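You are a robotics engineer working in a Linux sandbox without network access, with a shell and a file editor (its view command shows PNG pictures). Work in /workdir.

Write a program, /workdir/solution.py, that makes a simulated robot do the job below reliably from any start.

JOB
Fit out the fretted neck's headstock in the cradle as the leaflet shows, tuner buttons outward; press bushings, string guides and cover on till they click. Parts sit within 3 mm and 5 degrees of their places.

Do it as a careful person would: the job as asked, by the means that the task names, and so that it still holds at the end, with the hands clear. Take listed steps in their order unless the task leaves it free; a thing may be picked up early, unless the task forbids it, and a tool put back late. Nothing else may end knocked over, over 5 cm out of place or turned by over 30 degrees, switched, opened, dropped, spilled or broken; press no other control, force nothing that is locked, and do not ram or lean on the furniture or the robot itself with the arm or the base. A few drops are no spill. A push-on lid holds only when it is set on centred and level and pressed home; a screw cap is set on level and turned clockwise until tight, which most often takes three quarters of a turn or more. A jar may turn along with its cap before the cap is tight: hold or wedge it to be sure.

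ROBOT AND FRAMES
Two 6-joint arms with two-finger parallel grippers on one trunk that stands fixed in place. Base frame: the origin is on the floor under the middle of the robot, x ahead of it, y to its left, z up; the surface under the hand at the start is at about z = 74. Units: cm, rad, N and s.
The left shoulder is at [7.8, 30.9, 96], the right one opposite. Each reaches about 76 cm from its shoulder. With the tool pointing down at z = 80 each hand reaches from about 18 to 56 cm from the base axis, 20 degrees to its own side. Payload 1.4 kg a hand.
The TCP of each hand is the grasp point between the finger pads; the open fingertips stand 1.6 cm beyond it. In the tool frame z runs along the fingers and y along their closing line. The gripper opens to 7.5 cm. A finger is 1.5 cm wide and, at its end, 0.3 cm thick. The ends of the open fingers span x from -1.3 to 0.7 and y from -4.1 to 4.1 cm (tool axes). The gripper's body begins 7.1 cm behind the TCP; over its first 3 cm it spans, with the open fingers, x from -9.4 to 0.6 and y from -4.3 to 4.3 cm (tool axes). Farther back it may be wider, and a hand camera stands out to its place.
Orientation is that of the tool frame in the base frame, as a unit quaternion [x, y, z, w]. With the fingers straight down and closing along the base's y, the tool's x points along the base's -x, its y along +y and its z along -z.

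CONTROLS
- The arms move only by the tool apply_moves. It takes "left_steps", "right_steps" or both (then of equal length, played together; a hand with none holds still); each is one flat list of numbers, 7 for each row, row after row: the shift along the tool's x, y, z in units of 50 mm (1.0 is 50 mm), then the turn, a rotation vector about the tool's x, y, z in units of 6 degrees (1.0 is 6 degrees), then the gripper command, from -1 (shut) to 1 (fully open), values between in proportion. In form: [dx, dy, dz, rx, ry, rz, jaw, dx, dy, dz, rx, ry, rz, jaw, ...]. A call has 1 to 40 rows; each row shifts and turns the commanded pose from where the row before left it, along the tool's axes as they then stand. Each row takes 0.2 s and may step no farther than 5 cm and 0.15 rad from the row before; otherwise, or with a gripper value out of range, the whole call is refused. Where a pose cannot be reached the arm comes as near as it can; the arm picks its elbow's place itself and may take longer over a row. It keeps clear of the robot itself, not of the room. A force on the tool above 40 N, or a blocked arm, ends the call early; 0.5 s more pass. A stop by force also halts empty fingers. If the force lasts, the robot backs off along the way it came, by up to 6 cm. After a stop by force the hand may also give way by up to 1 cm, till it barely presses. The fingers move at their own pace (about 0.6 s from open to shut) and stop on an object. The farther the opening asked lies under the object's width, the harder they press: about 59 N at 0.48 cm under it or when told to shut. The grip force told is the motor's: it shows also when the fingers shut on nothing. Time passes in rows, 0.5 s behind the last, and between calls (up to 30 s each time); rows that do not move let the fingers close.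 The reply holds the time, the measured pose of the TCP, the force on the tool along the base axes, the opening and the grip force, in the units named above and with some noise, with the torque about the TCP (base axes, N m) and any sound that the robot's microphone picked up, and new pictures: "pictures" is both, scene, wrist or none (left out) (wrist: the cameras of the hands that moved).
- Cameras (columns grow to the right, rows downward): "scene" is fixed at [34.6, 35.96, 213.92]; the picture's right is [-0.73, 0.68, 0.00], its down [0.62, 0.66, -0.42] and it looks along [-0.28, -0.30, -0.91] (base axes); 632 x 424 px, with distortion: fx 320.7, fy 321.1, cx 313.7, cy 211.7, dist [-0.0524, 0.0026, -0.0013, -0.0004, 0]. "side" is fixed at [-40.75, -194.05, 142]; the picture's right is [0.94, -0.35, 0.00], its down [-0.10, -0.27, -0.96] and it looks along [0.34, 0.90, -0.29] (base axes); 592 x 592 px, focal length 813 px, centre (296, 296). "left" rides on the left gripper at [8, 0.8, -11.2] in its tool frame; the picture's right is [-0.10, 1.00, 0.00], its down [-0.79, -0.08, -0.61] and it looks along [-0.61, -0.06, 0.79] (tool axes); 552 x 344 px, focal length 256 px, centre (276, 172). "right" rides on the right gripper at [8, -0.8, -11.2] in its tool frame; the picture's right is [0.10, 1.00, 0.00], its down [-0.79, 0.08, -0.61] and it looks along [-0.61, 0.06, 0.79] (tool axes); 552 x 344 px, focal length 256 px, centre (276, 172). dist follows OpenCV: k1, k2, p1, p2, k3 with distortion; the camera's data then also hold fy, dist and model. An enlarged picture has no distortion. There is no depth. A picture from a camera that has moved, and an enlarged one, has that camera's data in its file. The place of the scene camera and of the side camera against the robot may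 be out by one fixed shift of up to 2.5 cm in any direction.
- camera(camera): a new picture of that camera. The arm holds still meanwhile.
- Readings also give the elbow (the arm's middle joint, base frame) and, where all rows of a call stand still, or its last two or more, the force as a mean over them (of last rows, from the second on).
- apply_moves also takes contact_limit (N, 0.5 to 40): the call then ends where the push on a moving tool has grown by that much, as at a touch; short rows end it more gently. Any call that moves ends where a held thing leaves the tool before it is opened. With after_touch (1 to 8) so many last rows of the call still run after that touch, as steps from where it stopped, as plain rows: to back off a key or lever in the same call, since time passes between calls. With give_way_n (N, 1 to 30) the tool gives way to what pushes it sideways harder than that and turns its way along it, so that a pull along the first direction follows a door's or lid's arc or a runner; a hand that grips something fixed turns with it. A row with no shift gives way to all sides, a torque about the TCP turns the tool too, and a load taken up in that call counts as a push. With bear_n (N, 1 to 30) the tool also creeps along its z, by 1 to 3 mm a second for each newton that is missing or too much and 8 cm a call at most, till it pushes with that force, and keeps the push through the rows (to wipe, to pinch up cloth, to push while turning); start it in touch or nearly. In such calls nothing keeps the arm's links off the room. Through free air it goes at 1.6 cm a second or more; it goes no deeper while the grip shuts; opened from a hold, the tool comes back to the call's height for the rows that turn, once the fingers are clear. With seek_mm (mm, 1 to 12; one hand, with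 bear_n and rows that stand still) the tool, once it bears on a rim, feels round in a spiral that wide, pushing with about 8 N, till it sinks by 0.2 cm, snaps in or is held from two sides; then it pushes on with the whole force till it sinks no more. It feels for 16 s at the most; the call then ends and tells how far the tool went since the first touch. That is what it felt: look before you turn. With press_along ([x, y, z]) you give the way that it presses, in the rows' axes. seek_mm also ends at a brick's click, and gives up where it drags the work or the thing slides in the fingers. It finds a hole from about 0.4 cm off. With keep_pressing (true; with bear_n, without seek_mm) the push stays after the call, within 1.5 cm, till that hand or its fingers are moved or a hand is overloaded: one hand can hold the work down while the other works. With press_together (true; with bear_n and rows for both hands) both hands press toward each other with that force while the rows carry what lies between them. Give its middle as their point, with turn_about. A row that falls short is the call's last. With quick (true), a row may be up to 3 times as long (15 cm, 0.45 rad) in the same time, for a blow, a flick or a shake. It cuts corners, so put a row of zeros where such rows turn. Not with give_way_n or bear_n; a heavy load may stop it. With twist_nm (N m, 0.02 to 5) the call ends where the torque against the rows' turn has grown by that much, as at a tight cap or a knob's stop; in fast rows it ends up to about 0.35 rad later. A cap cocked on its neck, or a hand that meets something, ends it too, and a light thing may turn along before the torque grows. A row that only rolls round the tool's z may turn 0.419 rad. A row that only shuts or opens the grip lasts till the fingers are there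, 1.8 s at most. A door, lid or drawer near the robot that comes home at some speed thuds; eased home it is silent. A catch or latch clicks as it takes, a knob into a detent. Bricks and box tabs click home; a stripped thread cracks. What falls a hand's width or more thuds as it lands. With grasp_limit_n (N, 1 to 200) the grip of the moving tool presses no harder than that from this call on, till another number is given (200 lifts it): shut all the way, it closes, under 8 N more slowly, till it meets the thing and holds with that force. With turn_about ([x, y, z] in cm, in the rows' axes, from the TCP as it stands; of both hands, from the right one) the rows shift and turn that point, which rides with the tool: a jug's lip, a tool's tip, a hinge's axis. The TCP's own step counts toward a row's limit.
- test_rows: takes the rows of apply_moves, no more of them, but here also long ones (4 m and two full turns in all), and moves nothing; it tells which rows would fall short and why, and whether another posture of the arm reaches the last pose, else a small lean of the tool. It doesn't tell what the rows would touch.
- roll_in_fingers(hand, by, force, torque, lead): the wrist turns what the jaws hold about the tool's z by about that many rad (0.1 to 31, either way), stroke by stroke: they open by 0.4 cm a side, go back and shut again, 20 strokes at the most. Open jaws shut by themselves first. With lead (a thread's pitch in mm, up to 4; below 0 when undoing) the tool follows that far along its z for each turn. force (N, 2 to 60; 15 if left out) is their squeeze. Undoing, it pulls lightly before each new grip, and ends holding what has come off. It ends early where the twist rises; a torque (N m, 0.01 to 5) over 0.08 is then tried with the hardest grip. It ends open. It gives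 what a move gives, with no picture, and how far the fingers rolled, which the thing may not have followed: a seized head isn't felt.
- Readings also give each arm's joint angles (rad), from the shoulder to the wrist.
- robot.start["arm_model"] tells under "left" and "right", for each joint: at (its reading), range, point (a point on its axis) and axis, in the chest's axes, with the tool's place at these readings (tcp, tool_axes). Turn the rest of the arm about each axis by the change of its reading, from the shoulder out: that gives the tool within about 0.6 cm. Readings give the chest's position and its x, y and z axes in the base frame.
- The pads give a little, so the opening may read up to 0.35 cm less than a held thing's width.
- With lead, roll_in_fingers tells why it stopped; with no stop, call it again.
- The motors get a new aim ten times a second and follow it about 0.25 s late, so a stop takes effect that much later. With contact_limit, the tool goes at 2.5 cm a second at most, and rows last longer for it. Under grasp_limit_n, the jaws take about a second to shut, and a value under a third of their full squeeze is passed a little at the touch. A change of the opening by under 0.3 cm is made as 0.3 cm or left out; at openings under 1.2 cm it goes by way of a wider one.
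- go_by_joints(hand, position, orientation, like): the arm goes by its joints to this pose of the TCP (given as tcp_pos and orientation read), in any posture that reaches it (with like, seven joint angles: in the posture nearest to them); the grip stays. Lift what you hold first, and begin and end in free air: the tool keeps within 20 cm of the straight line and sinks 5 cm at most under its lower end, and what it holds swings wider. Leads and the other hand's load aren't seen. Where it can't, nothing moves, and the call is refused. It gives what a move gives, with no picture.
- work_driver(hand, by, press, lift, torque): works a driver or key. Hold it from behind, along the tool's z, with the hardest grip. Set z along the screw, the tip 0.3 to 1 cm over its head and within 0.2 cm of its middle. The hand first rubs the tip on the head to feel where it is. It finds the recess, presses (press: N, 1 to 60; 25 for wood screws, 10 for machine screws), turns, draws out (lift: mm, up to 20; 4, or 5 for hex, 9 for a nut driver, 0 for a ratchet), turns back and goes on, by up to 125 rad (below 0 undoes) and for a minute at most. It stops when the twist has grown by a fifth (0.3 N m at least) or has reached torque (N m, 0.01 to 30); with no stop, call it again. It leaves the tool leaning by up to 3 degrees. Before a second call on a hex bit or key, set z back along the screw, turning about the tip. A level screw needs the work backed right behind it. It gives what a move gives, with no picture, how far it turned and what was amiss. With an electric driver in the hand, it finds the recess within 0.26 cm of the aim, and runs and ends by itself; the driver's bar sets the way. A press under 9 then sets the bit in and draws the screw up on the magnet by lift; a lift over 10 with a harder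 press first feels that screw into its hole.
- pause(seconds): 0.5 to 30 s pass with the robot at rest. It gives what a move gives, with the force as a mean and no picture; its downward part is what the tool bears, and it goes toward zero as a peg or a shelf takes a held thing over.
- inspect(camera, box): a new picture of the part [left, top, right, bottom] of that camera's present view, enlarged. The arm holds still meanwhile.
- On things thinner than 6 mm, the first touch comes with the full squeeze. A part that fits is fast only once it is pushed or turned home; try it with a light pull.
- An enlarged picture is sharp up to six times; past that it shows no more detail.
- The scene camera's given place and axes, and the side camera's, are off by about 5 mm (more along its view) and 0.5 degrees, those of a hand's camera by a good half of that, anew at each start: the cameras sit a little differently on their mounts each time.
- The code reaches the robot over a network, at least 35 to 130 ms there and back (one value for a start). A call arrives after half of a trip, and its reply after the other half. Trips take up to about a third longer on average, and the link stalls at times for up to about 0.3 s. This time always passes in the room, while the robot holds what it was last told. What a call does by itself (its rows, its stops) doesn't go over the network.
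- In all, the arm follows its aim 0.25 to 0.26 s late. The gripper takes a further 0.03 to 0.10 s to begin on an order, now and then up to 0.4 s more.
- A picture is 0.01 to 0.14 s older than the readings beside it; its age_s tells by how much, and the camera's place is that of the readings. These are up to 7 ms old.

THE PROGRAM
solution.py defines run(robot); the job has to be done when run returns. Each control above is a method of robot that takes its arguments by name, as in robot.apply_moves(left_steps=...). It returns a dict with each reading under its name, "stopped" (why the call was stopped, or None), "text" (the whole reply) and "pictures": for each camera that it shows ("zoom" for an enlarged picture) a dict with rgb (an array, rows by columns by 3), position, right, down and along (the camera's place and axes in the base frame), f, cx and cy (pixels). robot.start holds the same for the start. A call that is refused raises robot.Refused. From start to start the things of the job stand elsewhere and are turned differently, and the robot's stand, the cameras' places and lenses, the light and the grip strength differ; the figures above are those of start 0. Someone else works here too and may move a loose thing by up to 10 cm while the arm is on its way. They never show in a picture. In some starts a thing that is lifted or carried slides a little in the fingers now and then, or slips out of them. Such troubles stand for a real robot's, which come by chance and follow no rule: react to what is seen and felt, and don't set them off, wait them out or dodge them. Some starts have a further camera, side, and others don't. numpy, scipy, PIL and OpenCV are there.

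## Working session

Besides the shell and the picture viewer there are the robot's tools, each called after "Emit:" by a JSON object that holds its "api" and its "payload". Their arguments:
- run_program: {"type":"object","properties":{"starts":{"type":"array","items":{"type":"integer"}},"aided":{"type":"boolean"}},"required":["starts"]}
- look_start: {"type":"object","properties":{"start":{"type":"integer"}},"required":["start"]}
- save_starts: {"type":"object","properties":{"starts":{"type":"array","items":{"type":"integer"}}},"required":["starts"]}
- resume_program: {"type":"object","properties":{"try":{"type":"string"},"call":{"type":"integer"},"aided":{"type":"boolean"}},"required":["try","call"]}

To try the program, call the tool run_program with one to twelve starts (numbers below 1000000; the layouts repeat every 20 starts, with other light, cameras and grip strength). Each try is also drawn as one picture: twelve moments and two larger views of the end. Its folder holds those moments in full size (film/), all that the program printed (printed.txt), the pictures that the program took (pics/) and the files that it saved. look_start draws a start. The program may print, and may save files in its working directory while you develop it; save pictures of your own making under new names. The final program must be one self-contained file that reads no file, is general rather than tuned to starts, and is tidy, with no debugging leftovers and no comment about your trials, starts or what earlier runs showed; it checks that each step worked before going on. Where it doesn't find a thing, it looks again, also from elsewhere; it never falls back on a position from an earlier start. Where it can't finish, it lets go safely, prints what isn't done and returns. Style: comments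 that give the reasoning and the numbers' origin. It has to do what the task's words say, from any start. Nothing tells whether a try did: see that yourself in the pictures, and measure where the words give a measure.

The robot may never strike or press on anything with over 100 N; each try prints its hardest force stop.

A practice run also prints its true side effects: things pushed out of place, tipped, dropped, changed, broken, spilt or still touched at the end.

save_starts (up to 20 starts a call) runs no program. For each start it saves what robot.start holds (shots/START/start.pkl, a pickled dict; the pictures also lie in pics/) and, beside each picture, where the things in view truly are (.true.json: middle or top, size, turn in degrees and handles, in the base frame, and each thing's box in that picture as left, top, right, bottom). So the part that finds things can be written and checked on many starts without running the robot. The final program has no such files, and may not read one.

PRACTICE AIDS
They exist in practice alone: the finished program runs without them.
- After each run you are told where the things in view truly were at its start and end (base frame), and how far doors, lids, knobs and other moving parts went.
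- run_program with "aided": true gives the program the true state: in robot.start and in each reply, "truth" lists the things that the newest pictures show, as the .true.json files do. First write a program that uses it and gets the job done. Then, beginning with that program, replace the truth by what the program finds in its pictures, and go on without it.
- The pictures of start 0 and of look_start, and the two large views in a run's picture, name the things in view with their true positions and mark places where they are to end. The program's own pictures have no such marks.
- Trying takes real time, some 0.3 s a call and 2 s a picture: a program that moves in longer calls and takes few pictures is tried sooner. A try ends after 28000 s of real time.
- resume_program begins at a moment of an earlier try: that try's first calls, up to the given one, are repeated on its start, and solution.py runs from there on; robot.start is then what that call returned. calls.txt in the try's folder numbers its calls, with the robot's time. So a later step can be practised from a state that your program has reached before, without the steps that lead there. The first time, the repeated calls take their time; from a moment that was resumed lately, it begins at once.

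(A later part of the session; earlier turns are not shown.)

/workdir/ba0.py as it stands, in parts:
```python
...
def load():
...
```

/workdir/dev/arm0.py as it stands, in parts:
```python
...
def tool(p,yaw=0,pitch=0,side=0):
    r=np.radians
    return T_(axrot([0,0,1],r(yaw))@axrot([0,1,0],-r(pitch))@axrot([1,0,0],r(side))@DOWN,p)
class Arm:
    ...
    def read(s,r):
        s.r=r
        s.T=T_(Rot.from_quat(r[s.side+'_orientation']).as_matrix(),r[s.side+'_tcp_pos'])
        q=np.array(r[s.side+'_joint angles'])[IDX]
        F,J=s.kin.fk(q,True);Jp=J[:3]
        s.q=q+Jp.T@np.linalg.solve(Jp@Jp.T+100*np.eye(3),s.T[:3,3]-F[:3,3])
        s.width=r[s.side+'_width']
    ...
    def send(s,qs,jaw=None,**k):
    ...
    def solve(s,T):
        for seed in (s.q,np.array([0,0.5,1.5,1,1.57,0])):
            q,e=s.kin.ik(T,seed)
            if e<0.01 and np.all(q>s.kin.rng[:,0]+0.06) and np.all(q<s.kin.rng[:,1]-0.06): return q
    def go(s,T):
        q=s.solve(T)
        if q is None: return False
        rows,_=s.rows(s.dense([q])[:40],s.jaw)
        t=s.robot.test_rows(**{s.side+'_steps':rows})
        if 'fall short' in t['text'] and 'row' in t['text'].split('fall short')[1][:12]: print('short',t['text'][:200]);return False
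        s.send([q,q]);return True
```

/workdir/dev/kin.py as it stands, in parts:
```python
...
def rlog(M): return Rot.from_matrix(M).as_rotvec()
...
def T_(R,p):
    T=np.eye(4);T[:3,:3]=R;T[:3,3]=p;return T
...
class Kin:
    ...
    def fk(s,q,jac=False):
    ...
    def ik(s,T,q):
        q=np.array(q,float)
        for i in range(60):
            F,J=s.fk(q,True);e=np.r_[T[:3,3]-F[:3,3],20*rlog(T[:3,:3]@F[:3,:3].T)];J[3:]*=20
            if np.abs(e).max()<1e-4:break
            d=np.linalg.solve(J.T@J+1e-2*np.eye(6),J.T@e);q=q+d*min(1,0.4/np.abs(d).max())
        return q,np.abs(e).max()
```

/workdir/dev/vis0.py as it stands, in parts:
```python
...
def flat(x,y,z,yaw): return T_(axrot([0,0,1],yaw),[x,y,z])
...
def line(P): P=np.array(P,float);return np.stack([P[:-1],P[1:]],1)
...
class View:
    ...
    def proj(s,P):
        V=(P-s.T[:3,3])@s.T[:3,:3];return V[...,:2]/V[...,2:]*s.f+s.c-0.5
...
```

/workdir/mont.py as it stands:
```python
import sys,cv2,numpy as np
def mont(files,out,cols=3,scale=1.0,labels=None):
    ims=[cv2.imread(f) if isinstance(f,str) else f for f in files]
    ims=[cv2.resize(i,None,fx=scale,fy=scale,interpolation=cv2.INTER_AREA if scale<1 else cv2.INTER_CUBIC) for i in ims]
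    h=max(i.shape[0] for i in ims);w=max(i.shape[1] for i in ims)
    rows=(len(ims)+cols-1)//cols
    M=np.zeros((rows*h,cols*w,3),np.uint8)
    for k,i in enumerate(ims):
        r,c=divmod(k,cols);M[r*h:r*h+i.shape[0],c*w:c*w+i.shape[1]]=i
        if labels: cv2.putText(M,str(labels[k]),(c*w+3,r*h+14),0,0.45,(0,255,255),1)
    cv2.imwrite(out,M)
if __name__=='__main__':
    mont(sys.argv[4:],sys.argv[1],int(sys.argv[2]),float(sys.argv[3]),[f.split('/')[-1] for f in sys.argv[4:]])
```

```bash
cd /workdir
cat > body.py <<'E'
import pickle
def run(robot):
    a=Arm(robot,'right');log=[]
    def rec(tag,r):
        log.append((tag,a.q.copy(),a.qc.copy(),np.array(r['right_contact_force']),np.array(r['right_moment']),r['time_s'],r['stopped'],r['text'] if tag[0]=='X' else ''))
    a.jaw=-1
    a.go(tool([48,-8,90],28,20));a.go(tool([48,-8,84],28,20));q0=a.qc.copy()
    rng=np.random.default_rng(0);band=np.array([9,28,15,17,16,14])/1000.
    for d,n in ((0.01,1),(0.02,1),(0.02,3),(0.04,1),(0.04,4)):
      for k in range(10):
        t=q0+rng.uniform(-1,1,6)*0.006;b=t-band-d
        rec('rep%g_%d'%(d,n),a.send([b,b,t+band*0.6-d]+[t+band-d*(1-(i+1)/n) for i in range(n)]))
    # pulses out of the middle of the band
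    for amp in (1.0,1.1,1.2,1.3,1.4,1.6,1.8):
      for sg in (1,1,1,-1,-1,-1):
        c=a.q+[0,-0.004,0,0,0,0]
        rec('pre',a.send([c]));rec('pulse%g'%(amp*sg),a.send([c+sg*amp*band,c]))
    a.go(tool([44,-12,88],25,20));a.go(tool([44,-12,80],25,20))
    for z in list(np.arange(79.5,66,-1))+list(np.arange(68,81,2)):
        r=a.send([a.solve(tool([44,-12,z],25,20))]);rec('press',r)
        if r['stopped'] or r['right_contact_force'][2]>28:break
    a.go(tool([44,-12,84],25,20));a.go(tool([44,-12,77.5],25,20));rec('before',a.r)
    d=[float(x) for x in a.C[:3,:3].T@[0,0,-1]]
    for n in (8,20):
        r=robot.apply_moves(right_steps=[0,0,0,0,0,0,-1]*20,bear_n=n,press_along=d,pictures='none');a.read(r);rec('Xbear',r)
        r=robot.pause(seconds=1);a.read(r);rec('Xpause',r)
    q1=a.kin.ik(T_(a.C[:3,:3],a.C[:3,3]+[0,0,10]),a.qc)[0];D=0.05
    a.send([q1]);a.send([q1+D,q1,q1]);rec('Xa',a.r);a.send([q1-D,q1,q1]);rec('Xb',a.r)
    pickle.dump((robot.start['arm_model'],log),open('log.pkl','wb'))
E
cat dev/kin.py dev/arm0.py body.py > solution.py
python3 - <<'E'
import pickle,json,glob,cv2,numpy as np
from mont import mont
ims=[];L=[]
for s in range(20):
    P=pickle.load(open('shots/%d/start.pkl'%s,'rb'))['pictures']
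    th=[t for f in glob.glob('shots/%d/pics/*.true.json'%s) for t in json.load(open(f))['things']]
    c=[t['centre'] for t in th if t['name']=='neck cradle'];b=[np.array(t['centre'])-[1.4,44,0] for t in th if t['name']=='bushing block']
    c=(c+b+[None])[0];print(s,c and list(c) if not isinstance(c,np.ndarray) else c,end='; ')
    if c is None: continue
    p=P['side'];im=p['rgb'][:,:,::-1].copy()
    def pr(X):
        v=np.array(X)+[c[0],c[1],0]-p['position'];return tuple(int(x) for x in np.array([v@p['right'],v@p['down']])/(v@p['along'])*p['f']+[p['cx'],p['cy']])
    for A,B in(((7.3,6,97),(7.3,-50,97)),((7.3,6,97),(24,6,97)),((-6.6,34.5,75.8),(-6.6,-34.5,75.8)),((6.6,34.5,75.8),(6.6,-34.5,75.8))):cv2.line(im,pr(A),pr(B),(0,0,255),1)
    x,y=pr((5,0,88));im=np.pad(im,((150,150),(150,150),(0,0)))[y+20:y+280,x+20:x+280];ims.append(im);L.append(s)
mont(ims,'v/a.png',6,1,L)
E
```

```text
0 None; 1 None; 2 [57.8, -23.0, 76.2]; 3 None; 4 None; 5 None; 6 None; 7 None; 8 None; 9 None; 10 None; 11 [ 42.8 -23.   75.1]; 12 None; 13 None; 14 None; 15 [ 47.8 -18.   75.1]; 16 None; 17 None; 18 None; 19 [57.8, -23.0, 76.2]; 
```

Emit:
{"api": "run_program", "payload": {"starts": [0]}}

```text
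start 0: the program ran to its end; ended at 200 s after 162 calls; force stops 0; side effects: none; picture: runs/011_start0/film.png
truly, at the start (base frame, cm): fretted neck middle [33.9, -36.1, 75.3], turned -88.0 degrees; machine head middle [33.2, 12.6, 75.9], turned 84.0 degrees; machine head middle [23.9, -0.7, 75.9], turned -11.0 degrees; machine head middle [28.1, 2.1, 75.9], turned 6.0 degrees; machine head middle [28.9, 7.5, 75.9], turned 118.0 degrees; machine head middle [38.9, 12.7, 75.9], turned 175.0 degrees; machine head middle [37.0, 7.5, 75.9], turned -92.0 degrees; slotted bone nut middle [27.6, 16.6, 74.6], turned -170.0 degrees; tuner bushing middle [53.2, 13.9, 76.0], turned 82.0 degrees; tuner bushing middle [33.0, 18.6, 74.6], turned -13.0 degrees; tuner bushing middle [30.5, 26.6, 74.6], turned 153.0 degrees; tuner bushing middle [47.9, 18.3, 76.0], turned -47.0 degrees; tuner bushing middle [35.8, -0.4, 74.6], turned -67.0 degrees; tuner bushing middle [38.4, 23.0, 74.6], turned 98.0 degrees; string guide middle [24.0, -15.7, 74.6], turned 45.0 degrees; string guide middle [50.2, 10.1, 74.5], turned -145.0 degrees
truly, at the end (base frame, cm): fretted neck middle [33.9, -36.1, 75.3], turned -88.0 degrees; machine head middle [33.2, 12.6, 75.9], turned 84.0 degrees; machine head middle [23.9, -0.7, 75.9], turned -11.0 degrees; machine head middle [28.1, 2.1, 75.9], turned 6.0 degrees; machine head middle [28.9, 7.5, 75.9], turned 118.0 degrees; machine head middle [38.9, 12.7, 75.9], turned 175.0 degrees; machine head middle [37.0, 7.5, 75.9], turned -92.0 degrees; slotted bone nut middle [27.6, 16.6, 74.6], turned -170.0 degrees; tuner bushing middle [53.2, 13.9, 76.0], turned 82.0 degrees; tuner bushing middle [33.0, 18.6, 74.6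], turned -13.0 degrees; tuner bushing middle [30.5, 26.6, 74.6], turned 153.0 degrees; tuner bushing middle [47.9, 18.3, 76.0], turned -47.0 degrees; tuner bushing middle [35.8, -0.4, 74.6], turned -67.0 degrees; tuner bushing middle [38.4, 23.0, 74.6], turned 98.0 degrees; string guide middle [50.2, 10.1, 74.5], turned -145.0 degrees; truss rod cover middle [55.3, 25.2, 74.6], turned 61.0 degrees
```

```bash
cd /workdir && cat > an.py <<'E'
import sys,pickle;sys.path.insert(0,'dev')
from kin import *
np.set_printoptions(precision=1,suppress=True,linewidth=220)
am,log=pickle.load(open(sys.argv[1]+'/log.pkl','rb'));K=Kin(am['right'],np.array([0,0,96.]))
R={}
for i,(tag,q,qc,f,m,t,st,tx) in enumerate(log):
    if tag[:3]=='rep':R.setdefault(tag,[]).append(np.r_[(qc-q)*1000,(K.fk(qc)[:3,3]-K.fk(q)[:3,3])*10])
    elif tag[:5]=='pulse':R.setdefault('pulse%g'%abs(float(tag[5:])),[]).append((q-log[i-1][1])*1000*np.sign(float(tag[5:])))
    elif tag!='pre':print(tag,(qc-q)*1000,K.fk(q)[:3,3],f,m*100,(K.fk(q,True)[1].T@np.r_[f/100,m]).round(2).tolist(),(st or '')[:60])
for k,v in R.items():print(k,np.mean(v,0),np.std(v,0))
print([l[7][-400:] for l in log if l[0]=='Xbear'])
E
python3 an.py runs/011_start0
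```

```text
press [ -7.7  25.3   3.8 -18.5   0.  -13.3] [ 43.9 -11.6  80.5] [-2.3 -0.4  2.9] [-1.  5. -5.] [0.22, -0.77, 0.15, 0.46, -0.1, 0.08] 
press [ -7.5  26.    8.8 -19.3  -0.  -13.2] [ 44.1 -11.5  79.7] [-0.1  1.4  2.7] [-4.  7. -7.] [0.48, -1.09, -0.8, -0.16, -0.19, 0.12] 
press [ -7.8  24.6  11.6 -22.    0.1 -13.3] [ 44.2 -11.5  78.7] [0.2 0.3 2. ] [-4.  9. -6.] [0.02, -0.76, -0.52, -0.06, -0.01, 0.07] 
press [ -7.4  30.5  11.3 -23.6  -0.1 -13.2] [ 44.3 -11.5  77.9] [-1.5  1.6  5.8] [-3. 13. -2.] [0.87, -2.1, -1.04, 0.02, -0.37, 0.12] 
press [ -7.6  53.8  16.2 -52.    0.  -13.2] [ 44.2 -11.5  77.8] [-2.9  1.1 10.5] [-10.  12.  -7.] [0.89, -3.71, -1.59, 0.19, -0.32, 0.15] 
press [ -7.6  76.6  21.4 -79.4   0.  -13.3] [ 44.3 -11.5  77.8] [-4.2 -1.2 15.7] [-11.  20.  -9.] [0.23, -5.35, -1.94, 0.55, -0.09, 0.11] 
press [  -7.7  101.2   23.6 -106.2    0.   -13.3] [ 44.3 -11.5  77.7] [-8.4 -2.6 20.8] [-15.  23.  -6.] [0.5, -6.56, -1.41, 1.42, -0.18, 0.1] 
press [  -7.8  126.1   25.6 -133.2    0.1  -13.3] [ 44.3 -11.4  77.6] [-11.   -3.6  26.4] [-17.  31.  -6.] [0.6, -8.24, -1.6, 1.91, -0.23, 0.11] 
press [  -7.8  143.3   25.  -159.5    0.1  -13.3] [ 44.1 -11.5  77.2] [-13.5  -6.1  32. ] [-16.  15. -11.] [0.06, -9.92, -1.64, 2.39, 0.03, 0.09] 
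before [ -6.7  10.7  16.2 -30.3   2.  -11.3] [ 43.9 -11.6  78.2] [0.7 1.  2. ] [-3.  7. -4.] [0.21, -0.92, -0.83, -0.26, -0.09, 0.07] 
Xbear [ -6.3  -1.7  14.8   8.3   1.9 -11.2] [ 44.5 -11.4  77.8] [-1.6  0.8 11.4] [-16.  15.  -5.] [0.56, -4.25, -2.19, -0.06, -0.15, 0.08] 
Xpause [ -6.3  -1.7  14.8   8.3   1.9 -11.2] [ 44.5 -11.4  77.8] [-0.5  0.9 11.5] [-15.  15.  -5.] [0.39, -4.48, -2.62, -0.31, -0.1, 0.07] 
Xbear [ -6.1  -4.8  12.6  13.2   1.8 -11.2] [ 44.5 -11.4  77.7] [-7.5 -2.  22.4] [-13.  18.  -5.] [0.58, -7.52, -2.31, 1.02, -0.2, 0.1] 
Xpause [ -6.1  -4.8  12.6  13.2   1.8 -11.2] [ 44.5 -11.4  77.7] [-6.5 -1.2 21.1] [-16.  20.  -3.] [0.72, -7.18, -2.45, 0.81, -0.24, 0.08] 
Xa [ -7.  -84.4 -86.8 126.4 -15.2 -13.2] [ 43.2 -12.3  82.3] [ 3.1  2.9 -2.5] [ -8.   5. -12.] [0.41, 0.5, -0.75, -0.83, -0.13, 0.16] 
Xb [  4.9 -34.6 -73.8 157.2  15.8   5.8] [ 44.9 -11.6  84.8] [-1.5 -1.4  1.6] [ 7. -4. 11.] [-0.16, -0.5, 0.15, 0.32, 0.01, -0.11] 
rep0.01_1 [  7.7  26.4  14.1  16.3  15.7  13.9 -11.3  -4.2 -16.2] [2.3 3.8 4.9 2.9 1.6 2.1 0.9 1.1 1.1]
rep0.02_1 [  7.   28.9   9.4  20.1  17.6  13.  -10.8  -4.7 -16.1] [2.4 5.9 8.4 3.9 2.9 2.7 1.5 1.2 1.2]
rep0.02_3 [  9.   25.6  15.6  12.8  18.1  14.5 -11.   -3.8 -16.1] [1.4 2.8 5.4 4.1 1.9 1.1 0.9 0.6 0.6]
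rep0.04_1 [  4.2  22.5  12.9  11.8  19.9  12.8  -8.4  -5.4 -13.9] [1.8 5.  9.5 4.6 1.6 1.4 1.4 1.1 0.9]
rep0.04_4 [  8.1  28.5  11.   15.5  17.   12.1 -10.4  -3.9 -16.2] [1.8 2.6 4.5 2.4 2.2 1.9 0.7 0.7 0.8]
pulse1 [ 0.2  0.3  2.9 -0.1 -0.2 -0.3] [0.9 0.5 3.7 0.6 1.1 0.8]
pulse1.1 [ 0.6 -0.   1.3  0.5  0.5 -0.3] [1.4 0.2 2.  0.5 0.9 0.8]
pulse1.2 [0.7 0.2 1.5 2.2 0.5 0.3] [0.9 0.3 2.2 2.  0.7 0.8]
pulse1.3 [-0.   0.3  0.2  1.8  0.7  0.2] [1.2 0.5 0.2 1.5 0.9 0.4]
pulse1.4 [-0.4  0.4  0.8  2.   0.3  1. ] [1.4 0.2 1.3 1.4 0.5 1.6]
pulse1.6 [0.2 1.  0.3 4.7 0.8 0.9] [1.  1.  0.5 1.9 0.7 0.9]
pulse1.8 [0.4 0.6 5.2 4.7 1.4 1.9] [0.8 0.6 6.7 2.8 1.6 2.2]
["8, 11.4]\nright_mean force: [-1.37, 0.2, 9.23]\nright_moment: [-0.16, 0.15, -0.05]\nright_width: 0.0\nright_finger_force: 44.3\nright_joint angles: [0.449, 0.653, 0.0, 1.803, 0.316, 1.571, 0.017]\nright_elbow: [22.22, -22.19, 117.02]\nright joints allow a turn about the tool's z of: [2.094, -2.094]\nchest position: [-0.01, 0.01, 95.99]\nchest axes: [[1.0, 0.0, 0.0002], [0.0, 1.0, 0.0], [-0.0002, 0.0, 1.0]]", ", 22.4]\nright_mean force: [-5.7, -1.43, 20.02]\nright_moment: [-0.13, 0.18, -0.05]\nright_width: 0.0\nright_finger_force: 44.3\nright_joint angles: [0.449, 0.656, 0.0, 1.805, 0.311, 1.571, 0.017]\nright_elbow: [22.29, -22.11, 116.9]\nright joints allow a turn about the tool's z of: [2.094, -2.094]\nchest position: [-0.03, 0.01, 95.99]\nchest axes: [[1.0, 0.0, 0.0005], [0.0, 1.0, 0.0], [-0.0005, 0.0, 1.0]]"]
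```

View /workdir/v/a.png

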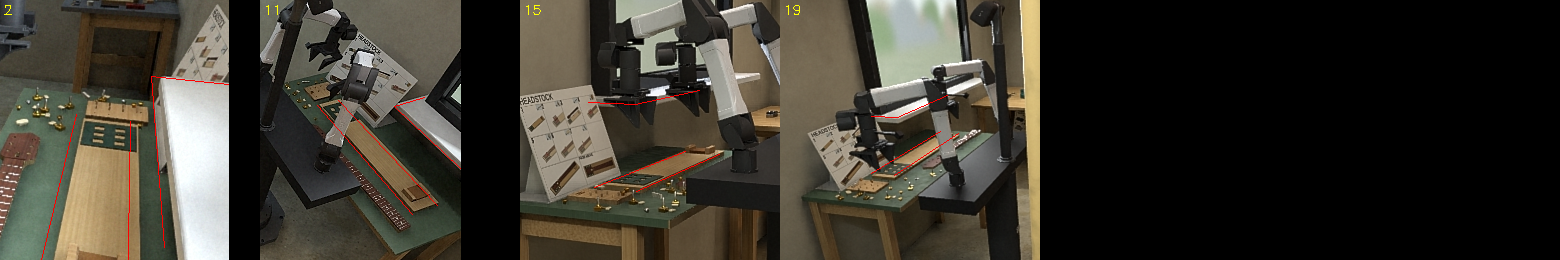

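```bash
cd /workdir
cat > body.py <<'E'
import pickle,cv2
def run(robot):
    A={h:Arm(robot,h) for h in('left','right')}
    log={}
    def shot(h,name,P,zs):
        a=A[h];r=robot.camera(camera=h);p=r['pictures'][h]
        v=np.array(P)-p['position'];u=np.array([v@p['right'],v@p['down']])/(v@p['along'])*p['f']+[p['cx'],p['cy']]
        u+=(-14,6) if h=='left' else (5,-3)
        log[name]=(h,a.q.copy(),a.T.copy(),p,r['truth'],A['left'].T.copy())
        for z in zs:
            w,hh=276/z,172/z
            x=np.clip(u[0],w,552-w);y=np.clip(u[1],hh,344-hh)
            r=robot.inspect(camera=h,box=[x-w,y-hh,x+w,y+hh]);p=r['pictures']['zoom'];cv2.imwrite(name+'_z%d.png'%z,p['rgb'][:,:,::-1])
            log[name+'_z%d'%z]=(h,a.q.copy(),a.T.copy(),p,r['truth'],A['left'].T.copy())
    def look(h,P,yaw,pitch,dist,name,zs=(3,),v=-0.42):
        T=tool([0,0,0],yaw,pitch);Rm=T[:3,:3]
        d=np.array([-0.61,0,0.79])+v*np.array([-0.79,0,-0.61]); d/=np.linalg.norm(d)
        T[:3,3]=np.array(P)-Rm@(np.array([8,0.8 if h=='left' else -0.8,-11.2])+dist*d)
        a=A[h]
        if a.T[2,3]<88:
            U=a.T.copy();U[2,3]=89;a.go(U)
        U=T.copy();U[2,3]=max(U[2,3],89)
        if not a.go(U) or not a.go(T): print(name,'no',T[:3,3]);return
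        shot(h,name,P,zs)
    look('right',[24,-15.7,74.6],45,-10,20,'guide_a',(6,))
    look('right',[24,-15.7,74.6],-45,-5,20,'guide_b',(6,))
    look('right',[33.3,-20.5,76],2,48,18,'slot_a',(2,5))
    look('right',[33.3,-20.5,76],2,-12,20,'slot_b',(5,))
    look('right',[33.3,-20.5,76],60,25,20,'slot_c',(4,))
    look('right',[34,-36,76],2,-12,24,'shaft_top',(2,))
    look('right',[34,-36,76],40,50,20,'shaft_side',(2,))
    look('right',[34.8,-60,76],-40,50,22,'heel_side',(2,))
    look('right',[34.8,-60,76],-40,-10,22,'heel_top',(2,))
    look('right',[47.8,-56,77],-35,50,26,'saddle_a',(3,))
    look('right',[47.8,-56,77],-20,25,28,'saddle_b',(3,))
    look('right',[47.8,-56,77],-75,45,28,'saddle_c',(3,))
    look('right',[47.8,-3,76],20,52,22,'plate_a',(3,))
    look('right',[47.8,-3,76],20,0,22,'plate_b',(2,))
    look('right',[33,-10,75],10,50,18,'head_side',(2,))
    A['right'].go(tool([28,-38,98]))
    look('left',[49,16,76],-10,45,24,'block_a',(2,))
    look('left',[49,16,76],-10,0,26,'block_b',(2,))
    look('left',[35,22,74],-10,0,40,'bench_a',())
    look('left',[50,20,74],-10,20,40,'bench_b',())
    pickle.dump((robot.start['arm_model'],log),open('log.pkl','wb'))
E
cat dev/kin.py dev/arm0.py body.py > solution.py; cat ba0.py
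```

```text
import sys,pickle;sys.path.insert(0,'dev')
from geo0 import *
from mont import mont
import geo0
def load():
    pics=[];things={}
    am,log=pickle.load(open('runs/008_start0/log.pkl','rb'))
    for i,(h,q,qc,qr,T,p,tr) in enumerate(log): pics.append(dict(s=0,h=h,q=q,qc=qc,T=T,p=p,tr=tr,name='a%d'%i))
    am2,log=pickle.load(open('runs/009_start0/log.pkl','rb'))
    for k,(h,q,T,p,tr,_) in log.items():
        if not k.startswith(('fing','heel','saddle')): pics.append(dict(s=0,h=h,q=q,qc=None,T=T,p=p,tr=tr,name=k))
    am3,log=pickle.load(open('runs/008_start3/log.pkl','rb'))
    for i,(h,q,qc,qr,T,p,tr) in enumerate(log): pics.append(dict(s=3,h=h,q=q,qc=qc,T=T,p=p,tr=tr,name='b%d'%i))
    for p in pics:
        for t in p['tr']: things[(p['s'],t['name'],tuple(t['centre']))]=t
    S=shapes(G0)
    for k in list(things):
        if k[1] not in S: 
            t=things.pop(k)
            if __name__=='__main__':print(t)
    things[(3,'neck cradle',0)]=dict(things[(0,'neck cradle',(47.8,-28.0,76.2))],centre=[52.8,-28,76.2])
    return pics,things,{0:am,3:am3}
if __name__=='__main__':
    pics,things,am=load();S=shapes(G0)
    print([k for k in things if k[1] in('neck cradle','bushing block')])
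    out={};ims=[]
    for p in pics:
        v=View(p['p']);items=[(S[k[1]],true_pose(t,G0)) for k,t in things.items() if k[0]==p['s'] and k[1]!='string guide']
        scr=[(hand(7.5),p['T'],0.7)];T0=v.T.copy()
        if '_z' in p['name']:
            out[p['name']]=out[p['name'].split('_z')[0]].copy();continue
        P=[];N=[]
        for sh,T in items:
            a,b=sh.samples(v,T,3,scr);P.append(app(T,a));N.append(b)
        P=np.vstack(P);N=np.vstack(N);best=(-1,)
        for roll in np.radians(np.arange(-6,7,1.5)):
            for dz in(-1.6,-.8,0,.8,1.6):
                v.T=T0@tw([0,0,dz,0,0,roll]);sc,d=v.votes(v.proj(P),N,40,3)
                if sc>best[0]:best=(sc,v.T@tw([0,0,0,d[1]/v.f,-d[0]/v.f,0]))
        v.T=best[1]
        for reach in(6,5,4,3,3,2,2,1.5,1.5):
            P=[];N=[]
            for sh,T in items:
                a,b=sh.samples(v,T,3,scr);P.append(app(T,a));N.append(b)
            P=np.vstack(P);N=np.vstack(N);u=v.proj(P);t,w=v.search(u,N,reach);w=w/(1+(t/reach)**2);Tv=v.T;J=[]
            for k in range(6):
                v.T=Tv@tw(np.eye(6)[k]*1e-4);J.append(((v.proj(P)-u)*N).sum(1)/1e-4)
            J=np.array(J).T;v.T=Tv@tw(np.linalg.solve(J.T@(J*w[:,None])+np.diag([30,30,30,1e4,1e4,1e4]),J.T@(w*t)))
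        out[p['name']]=v.T;D=v.T@inv(T0)
        if 0:print(p['name'],p['h'][0],'%.2f'%w.mean(),np.round(app(D,p['T'][:3,3])-p['T'][:3,3],1),np.round(np.degrees(rlog(D[:3,:3])),1),end=' | ')
        if p['name'] in('a0','a3','a24','b3','b24','pockets'): ims.append(draw(v,items,1.5,screens=scr))
    pickle.dump(out,open('cams0.pkl','wb'));mont(ims,'v/a.png',2)
```

Emit:
{"api": "run_program", "payload": {"starts": [0], "aided": true}}

```text
start 0: the program ran to its end; ended at 70 s after 108 calls; force stops 0; side effects: none; picture: runs/012_start0/film.png
truly, at the start (base frame, cm): fretted neck middle [33.9, -36.1, 75.3], turned -88.0 degrees; machine head middle [33.2, 12.6, 75.9], turned 84.0 degrees; machine head middle [23.9, -0.7, 75.9], turned -11.0 degrees; machine head middle [28.1, 2.1, 75.9], turned 6.0 degrees; machine head middle [28.9, 7.5, 75.9], turned 118.0 degrees; machine head middle [38.9, 12.7, 75.9], turned 175.0 degrees; machine head middle [37.0, 7.5, 75.9], turned -92.0 degrees; slotted bone nut middle [27.6, 16.6, 74.6], turned -170.0 degrees; tuner bushing middle [53.2, 13.9, 76.0], turned 82.0 degrees; tuner bushing middle [33.0, 18.6, 74.6], turned -13.0 degrees; tuner bushing middle [30.5, 26.6, 74.6], turned 153.0 degrees; tuner bushing middle [47.9, 18.3, 76.0], turned -47.0 degrees; tuner bushing middle [35.8, -0.4, 74.6], turned -67.0 degrees; tuner bushing middle [38.4, 23.0, 74.6], turned 98.0 degrees; string guide middle [24.0, -15.7, 74.6], turned 45.0 degrees; string guide middle [50.2, 10.1, 74.5], turned -145.0 degrees
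truly, at the end (base frame, cm): fretted neck middle [33.9, -36.1, 75.3], turned -88.0 degrees; machine head middle [33.2, 12.6, 75.9], turned 84.0 degrees; machine head middle [23.9, -0.7, 75.9], turned -11.0 degrees; machine head middle [28.1, 2.1, 75.9], turned 6.0 degrees; machine head middle [28.9, 7.5, 75.9], turned 118.0 degrees; machine head middle [38.9, 12.7, 75.9], turned 175.0 degrees; machine head middle [37.0, 7.5, 75.9], turned -92.0 degrees; tuner bushing middle [53.2, 13.9, 76.0], turned 82.0 degrees; tuner bushing middle [47.9, 18.3, 76.0], turned -47.0 degrees; tuner bushing middle [35.8, -0.4, 74.6], turned -67.0 degrees; string guide middle [24.0, -15.7, 74.6], turned 45.0 degrees; string guide middle [50.2, 10.1, 74.5], turned -145.0 degrees; truss rod cover middle [55.3, 25.2, 74.6], turned 61.0 degrees; bushing block middle [49.2, 16.0, 75.1], turned -90.0 degrees; neck cradle middle [47.8, -28.0, 76.2], turned -90.0 degrees; leaflet middle [65.9, 4.5, 88.3], turned -90.0 degrees
short right hand would fall short: row 2 (row 2: the arm would meet the robot's body; short by 2.8 cm and 0.0 rad; no clear posture reaches the last pose from here; it does with the tool turned by [-0.017, 
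slot_a no [ 30.92720748 -19.78237211  82.65316859]
heel_top no [ 38.42268638 -61.99546897  85.50085303]
plate_b no [49.73123031 -1.44574743 86.06114356]
short right hand would fall short: row 1, 2 (row 1: the arm would meet the robot's body; short by 0.8 cm and 0.0 rad; no clear posture reaches the last pose from here; it does with the tool turned by [-0.29
head_side no [30.32316771 -9.65965647 81.5672309 ]
block_b no [50.15946375 14.98321397 89.92680602]
```

```bash
cd /workdir && python3 mont.py v/a.png 3 1 runs/012_start0/*_z?.png
```

```text
(no output)
```

View /workdir/v/a.png

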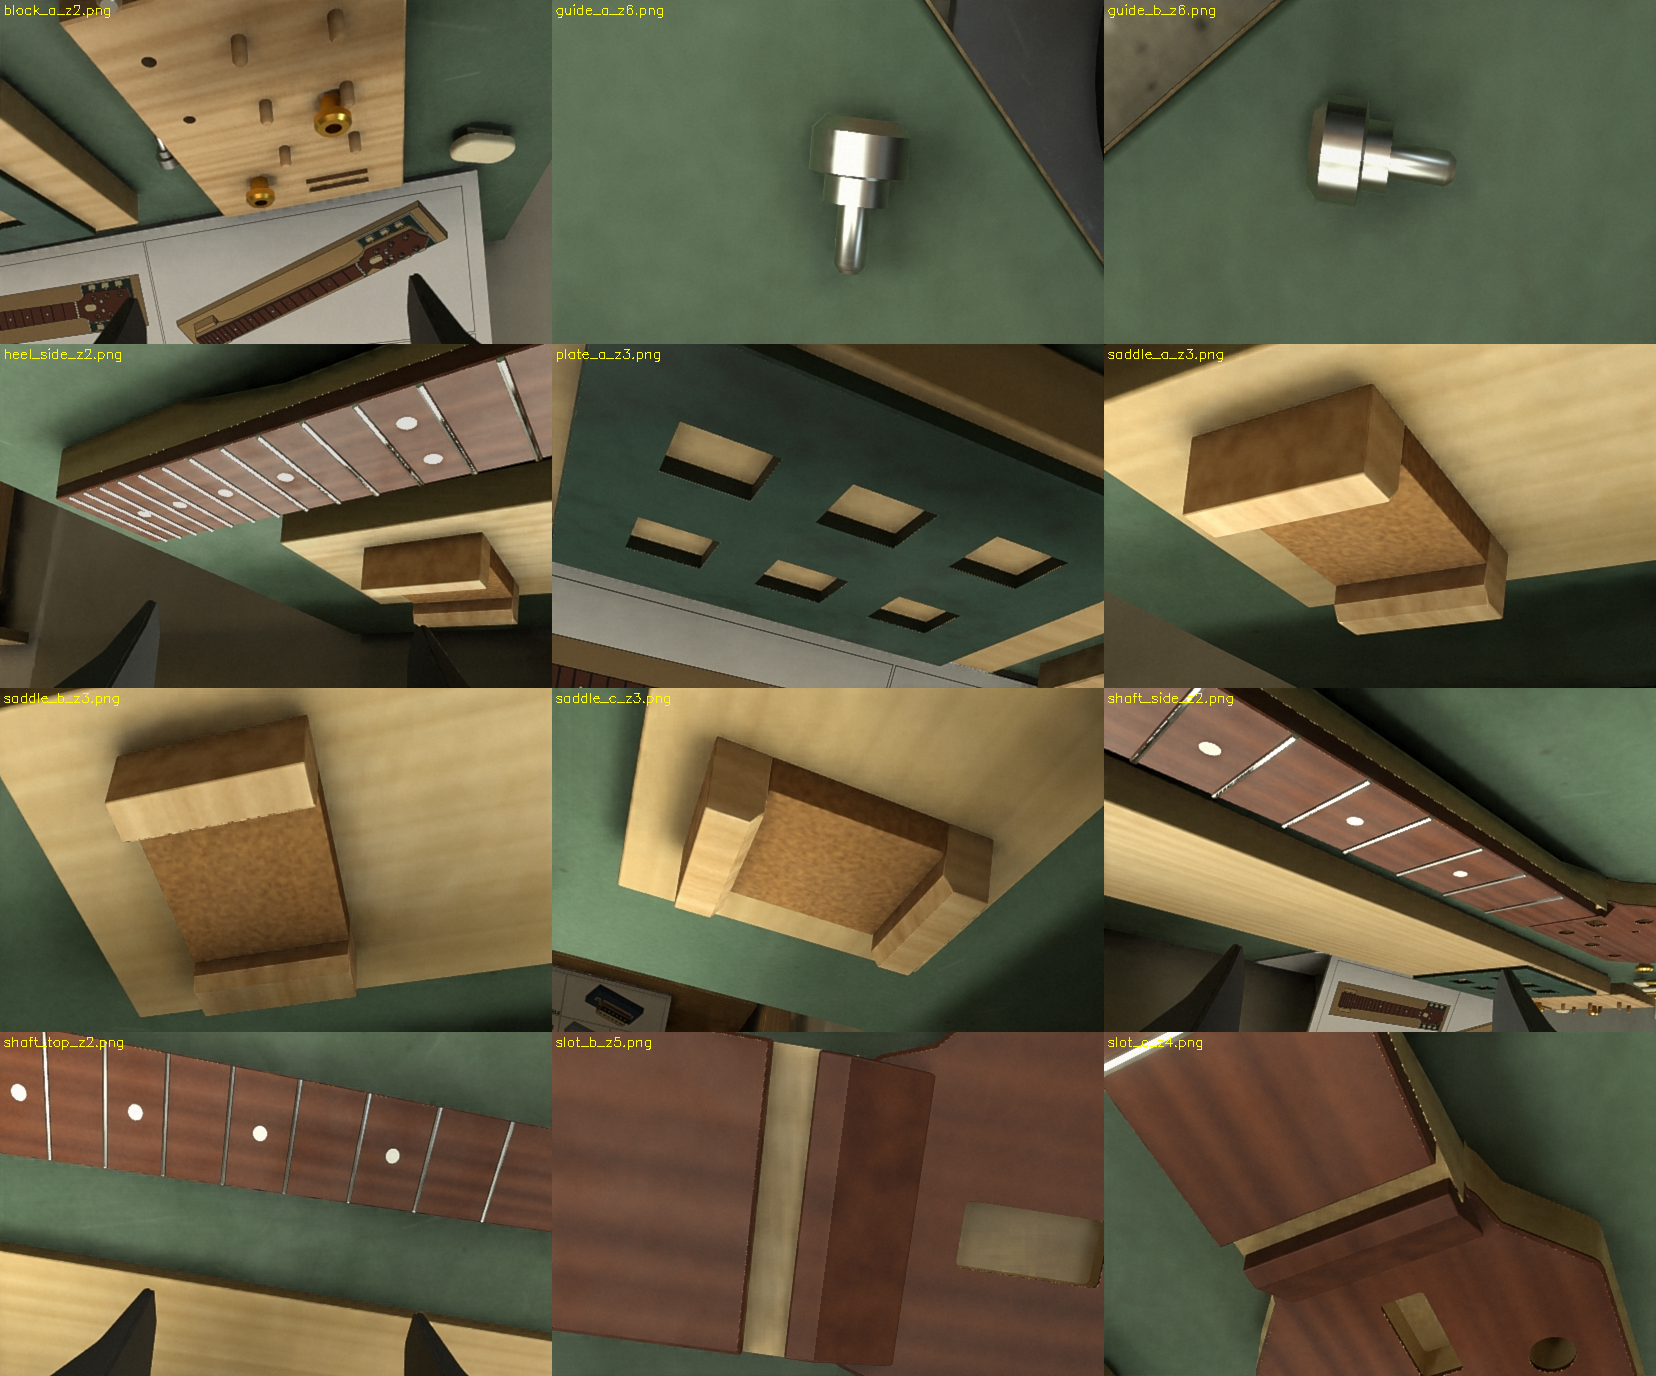

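```bash
cd /workdir && cat > meas.py <<'E'
from em import *
CAL={}
for h in('left','right'):
    K=Kin(am[0][h],np.array([0,0,96.]));D=[p for p in pics if p['s']==0 and p['h']==h and p['name'][1:].isdigit()];M=inv(D[0]['T'])@View(D[0]['p']).T
    f=lambda x,q,K=K,M=M:K.fk(q+np.radians(x[:6]))@M@tw(np.r_[x[6:9],np.radians(x[9:12])])
    def res(x):
        o=[]
        for p in D:
            E=inv(f(x,p['q']))@cams[p['name']];o+=list(app(E,np.array([0,-4,20.]))-[0,-4,20])+list(np.degrees(rlog(E[:3,:3]))*0.3)
        return np.r_[o,x[:6]*0.02,x[6:]*0.2]
    CAL[h]=(f,least_squares(res,np.zeros(12),loss='soft_l1',f_scale=0.1).x)
LOG={}
for r in('009','012'):LOG.update(pickle.load(open('runs/%s_start0/log.pkl'%r,'rb'))[1])
def cam(n):
    h,q,T,p,_,_=LOG[n];v=View(p);v.T=cams.get(n,CAL[h][0](CAL[h][1],q));return v
CR=flat(47.8,-3.2,74,np.pi/2);NK=flat(33.9,-36.1,74,np.radians(92))@flat(24.26,0,0,0)
def hit(n,F,u,ax,val):
    v=cam(n);T=inv(F)@v.T;d=T[:3,:3]@np.r_[(np.array(u)-v.c)/v.f,1];return T[:3,3]+d*(val-T[ax,3])/d[ax]
if __name__=='__main__':
    n='saddle_a_z3'
    for u in((88,93),(269,40),(302,83),(403,209),(205,262)):print('a base',hit(n,CR,u,2,1.8))
    x=hit(n,CR,(269,40),2,1.8)[0]
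    for u in((259,129),(285,156),(297,122),(382,219),(398,274)):print('a end',hit(n,CR,u,0,x))
    n='saddle_c_z3'
    for u in((165,49),(220,70),(396,136),(440,152),(67,196)):print('c base',hit(n,CR,u,2,1.8))
    x=hit(n,CR,(300,100),2,1.8)[0]
    for u in((136,120),(196,136),(213,126),(216,104),(392,163),(391,185),(406,205),(436,216)):print('c end',hit(n,CR,u,0,x))
    n='shaft_top_z2'
    for u in((43,2),(50,128),(233,35),(222,153),(513,90),(483,190),(260,101),(392,124),(135,80)):print('shaft',hit(n,NK,u,2,2.45))
    n='heel_side_z2'
    for u in((57,154),(165,198),(500,15),(540,115)):print('heel top',hit(n,NK,u,2,2.45))
    print('heel foot',hit(n,NK,(63,104),2,0),hit(n,NK,(176,59),2,0))
    for u in((57,154),(59,141),(63,104),(176,59),(283,38),(283,55),(283,72),(380,0)):print('heel side',hit(n,NK,u,1,hit(n,NK,(57,154),2,2.45)[1]-0.003*u[0]*0.3))
    n='slot_b_z5'
    for u in((213,8),(186,321),(268,18),(233,325),(299,26),(263,329)):print('slot',hit(n,NK,u,2,2.4))
    for u in((383,42),(340,333),(416,171),(405,232)):print('ramp',hit(n,NK,u,2,1.3))
    n='slot_c_z4'
    for u in((332,130),(335,108),(347,150),(355,137),(363,190),(378,198),(341,95)):print('slot side',hit(n,NK,u,1,2.15))
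    n='plate_a_z3'
    for u in((129,78),(228,115),(199,157),(107,127)):print('pocket',hit(n,CR,u,2,2.3))
    print([hit(n,CR,(113,112),2,1.8),hit(n,CR,(194,141),2,1.8)])
    n='block_a_z2';BK=flat(49.2,16,74,np.pi/2)
    for u in((149,62),(189,120),(239,38),(266,102),(285,148),(335,13),(347,85),(355,133),(306,181),(367,170),(309,190),(369,180),(225,216),(402,185)):print('block',hit(n,BK,u,2,1.35))
    for n in('guide_a_z6','guide_b_z6'):
        o=(0,0)
        for u in dict(guide_a_z6=((300,114),(305,131),(304,177),(303,207),(298,275),(258,150),(357,155),(273,190),(336,193),(284,235),(315,235)),guide_b_z6=((204,153),(217,153),(258,156),(285,159),(352,168),(238,100),(232,204),(275,121),(270,187),(320,147),(317,181)))[n]:print(n,hit(n,np.eye(4),u,2,74.6),end=' ')
    mont([cam(n).rgb[:,:,::-1].copy() for n in('bench_a','bench_b')],'v/a.png',2,1.4)
E
python3 meas.py
```

```text
a base [-56.9    5.05   1.8 ]
a base [-50.74   5.07   1.8 ]
a base [-50.76   3.34   1.8 ]
a base [-50.7   -3.82   1.8 ]
a base [-60.72  -5.84   1.8 ]
a end [-50.74   5.     4.07]
a end [-50.74   3.73   4.06]
a end [-50.74   3.37   2.92]
a end [-50.74  -2.35   2.86]
a end [-50.74  -4.1    4.01]
c base [-50.82   5.07   1.8 ]
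c base [-50.83   3.41   1.8 ]
c base [-50.78  -2.48   1.8 ]
c base [-50.74  -4.1    1.8 ]
c base [-60.94   7.11   1.8 ]
c end [-50.8    5.53   4.26]
c end [-50.8    3.8    4.12]
c end [-50.8    3.36   3.63]
c end [-50.8    3.37   2.92]
c end [-50.8   -2.47   2.75]
c end [-50.8   -2.52   3.5 ]
c end [-50.8   -3.13   3.99]
c end [-50.8   -4.24   4.01]
shaft [-34.06   3.08   2.45]
shaft [-34.03  -1.59   2.45]
shaft [-26.49   3.05   2.45]
shaft [-26.55  -1.58   2.45]
shaft [-14.23   2.76   2.45]
shaft [-14.28  -1.51   2.45]
shaft [-25.1    0.76   2.45]
shaft [-19.2    0.68   2.45]
shaft [-30.43   0.81   2.45]
heel top [-58.11   4.06   2.45]
heel top [-57.51  -1.69   2.45]
heel top [-38.8    3.57   2.45]
heel top [-38.84  -1.27   2.45]
heel foot [-58.29   4.06   0.  ] [-50.7    3.81   0.  ]
heel side [-58.22   4.01   2.41]
heel side [-58.23   4.01   1.78]
heel side [-58.41   4.01  -0.06]
heel side [-50.57   3.91   0.1 ]
heel side [-45.42   3.81   0.95]
heel side [-45.34   3.81   1.54]
heel side [-45.25   3.81   2.13]
heel side [-42.08   3.72   0.9 ]
slot [-10.35   2.51   2.4 ]
slot [-10.32  -1.68   2.4 ]
slot [-9.58  2.49  2.4 ]
slot [-9.6  -1.64  2.4 ]
slot [-9.13  2.45  2.4 ]
slot [-9.14 -1.64  2.4 ]
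ramp [-7.88  2.51  1.3 ]
ramp [-7.9  -1.65  1.3 ]
ramp [-7.09  0.86  1.3 ]
ramp [-7.12 -0.02  1.3 ]
slot side [-9.61  2.15  1.34]
slot side [-9.51  2.15  0.56]
slot side [-8.93  2.15  1.02]
slot side [-8.57  2.15  0.14]
slot side [-8.15  2.15  1.19]
slot side [-7.36  2.15  0.47]
slot side [-9.26  2.15 -0.2 ]
pocket [-5.25  3.74  2.3 ]
pocket [-3.18  3.72  2.3 ]
pocket [-3.16  1.66  2.3 ]
pocket [-5.29  1.61  2.3 ]
[array([-5.18,  1.37,  1.8 ]), array([-3.26,  1.33,  1.8 ])]
block [-3.23  5.16  1.35]
block [-3.21  1.62  1.35]
block [0.04 5.22 1.35]
block [0.09 1.67 1.35]
block [ 0.11 -1.91  1.35]
block [3.25 5.26 1.35]
block [3.32 1.61 1.35]
block [ 3.38 -1.84  1.35]
block [ 0.51 -5.48  1.35]
block [ 3.74 -5.53  1.35]
block [ 0.5  -6.57  1.35]
block [ 3.8  -6.7   1.35]
block [-4.83 -7.92  1.35]
block [ 5.58 -8.06  1.35]
guide_a_z6 [ 23.03 -16.77  74.6 ] guide_a_z6 [ 23.09 -16.59  74.6 ] guide_a_z6 [ 23.42 -16.21  74.6 ] guide_a_z6 [ 23.64 -15.95  74.6 ] guide_a_z6 [ 24.17 -15.38  74.6 ] guide_a_z6 [ 23.67 -16.78  74.6 ] guide_a_z6 [ 22.76 -16.    74.6 ] guide_a_z6 [ 23.81 -16.33  74.6 ] guide_a_z6 [ 23.22 -15.82  74.6 ] guide_a_z6 [ 24.02 -15.85  74.6 ] guide_a_z6 [ 23.72 -15.61  74.6 ] guide_b_z6 [ 23.21 -16.9   74.6 ] guide_b_z6 [ 23.3  -16.77  74.6 ] guide_b_z6 [ 23.61 -16.39  74.6 ] guide_b_z6 [ 23.83 -16.15  74.6 ] guide_b_z6 [ 24.38 -15.56  74.6 ] guide_b_z6 [ 22.99 -16.22  74.6 ] guide_b_z6 [ 23.85 -16.97  74.6 ] guide_b_z6 [ 23.43 -16.    74.6 ] guide_b_z6 [ 23.97 -16.48  74.6 ] guide_b_z6 [ 23.97 -15.73  74.6 ] guide_b_z6 [ 24.25 -15.98  74.6 ] 
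```

```bash
cd /workdir && python3 mont.py v/a.png 3 1 runs/009_start0/fing_*.png runs/010_start0/film/10_160s.png runs/012_start0/shaft_top_z2.png; python3 - <<'E'
from meas import *
BK=flat(49.2,16,74,np.pi/2);n='block_z2'
for u in((158,75),(192,153),(234,50),(260,133),(281,199),(313,24),(331,110),(346,182),(306,251),(364,240),(310,265),(367,253),(228,308),(402,266),(87,27)):print('block',hit(n,BK,u,2,1.35))
for n,us in(('bench_b',()),):
    v=cam(n)
    xs,ys=np.meshgrid(np.arange(-32,45,0.12),np.arange(40,-35,-0.12));U=v.proj(app(CR,np.dstack([xs+15,ys,0*xs]))).astype(np.float32)
ims=[]
for n in('bench_a','bench_b'):
    v=cam(n);U=v.proj(app(CR,np.dstack([xs+15,ys,0*xs]))).astype(np.float32);im=cv2.remap(v.rgb[:,:,::-1].copy(),U[...,0],U[...,1],1)
    for k in range(-10,60,10):cv2.putText(im,str(k),(int((k+17)/0.12),620),0,0.4,(0,255,255));cv2.line(im,(int((k+17)/0.12),0),(int((k+17)/0.12),625),(0,255,255))
    for k in range(-30,40,10):cv2.putText(im,str(k),(0,int((40-k)/0.12)),0,0.4,(0,255,255));cv2.line(im,(0,int((40-k)/0.12)),(640,int((40-k)/0.12)),(0,255,255))
    ims.append(im)
mont(ims,'v/b.png',2)
E
```

```text
block [-3.37  5.54  1.35]
block [-3.36  2.11  1.35]
block [-0.15  5.58  1.35]
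block [-0.18  2.13  1.35]
block [-0.21 -1.25  1.35]
block [3.06 5.63 1.35]
block [3.03 2.24 1.35]
block [ 2.99 -1.28  1.35]
block [ 0.2  -4.58  1.35]
block [ 3.26 -4.8   1.35]
block [ 0.18 -5.54  1.35]
block [ 3.27 -5.67  1.35]
block [-5.05 -7.1   1.35]
block [ 4.97 -7.12  1.35]
block [-5.16  7.82  1.35]
```

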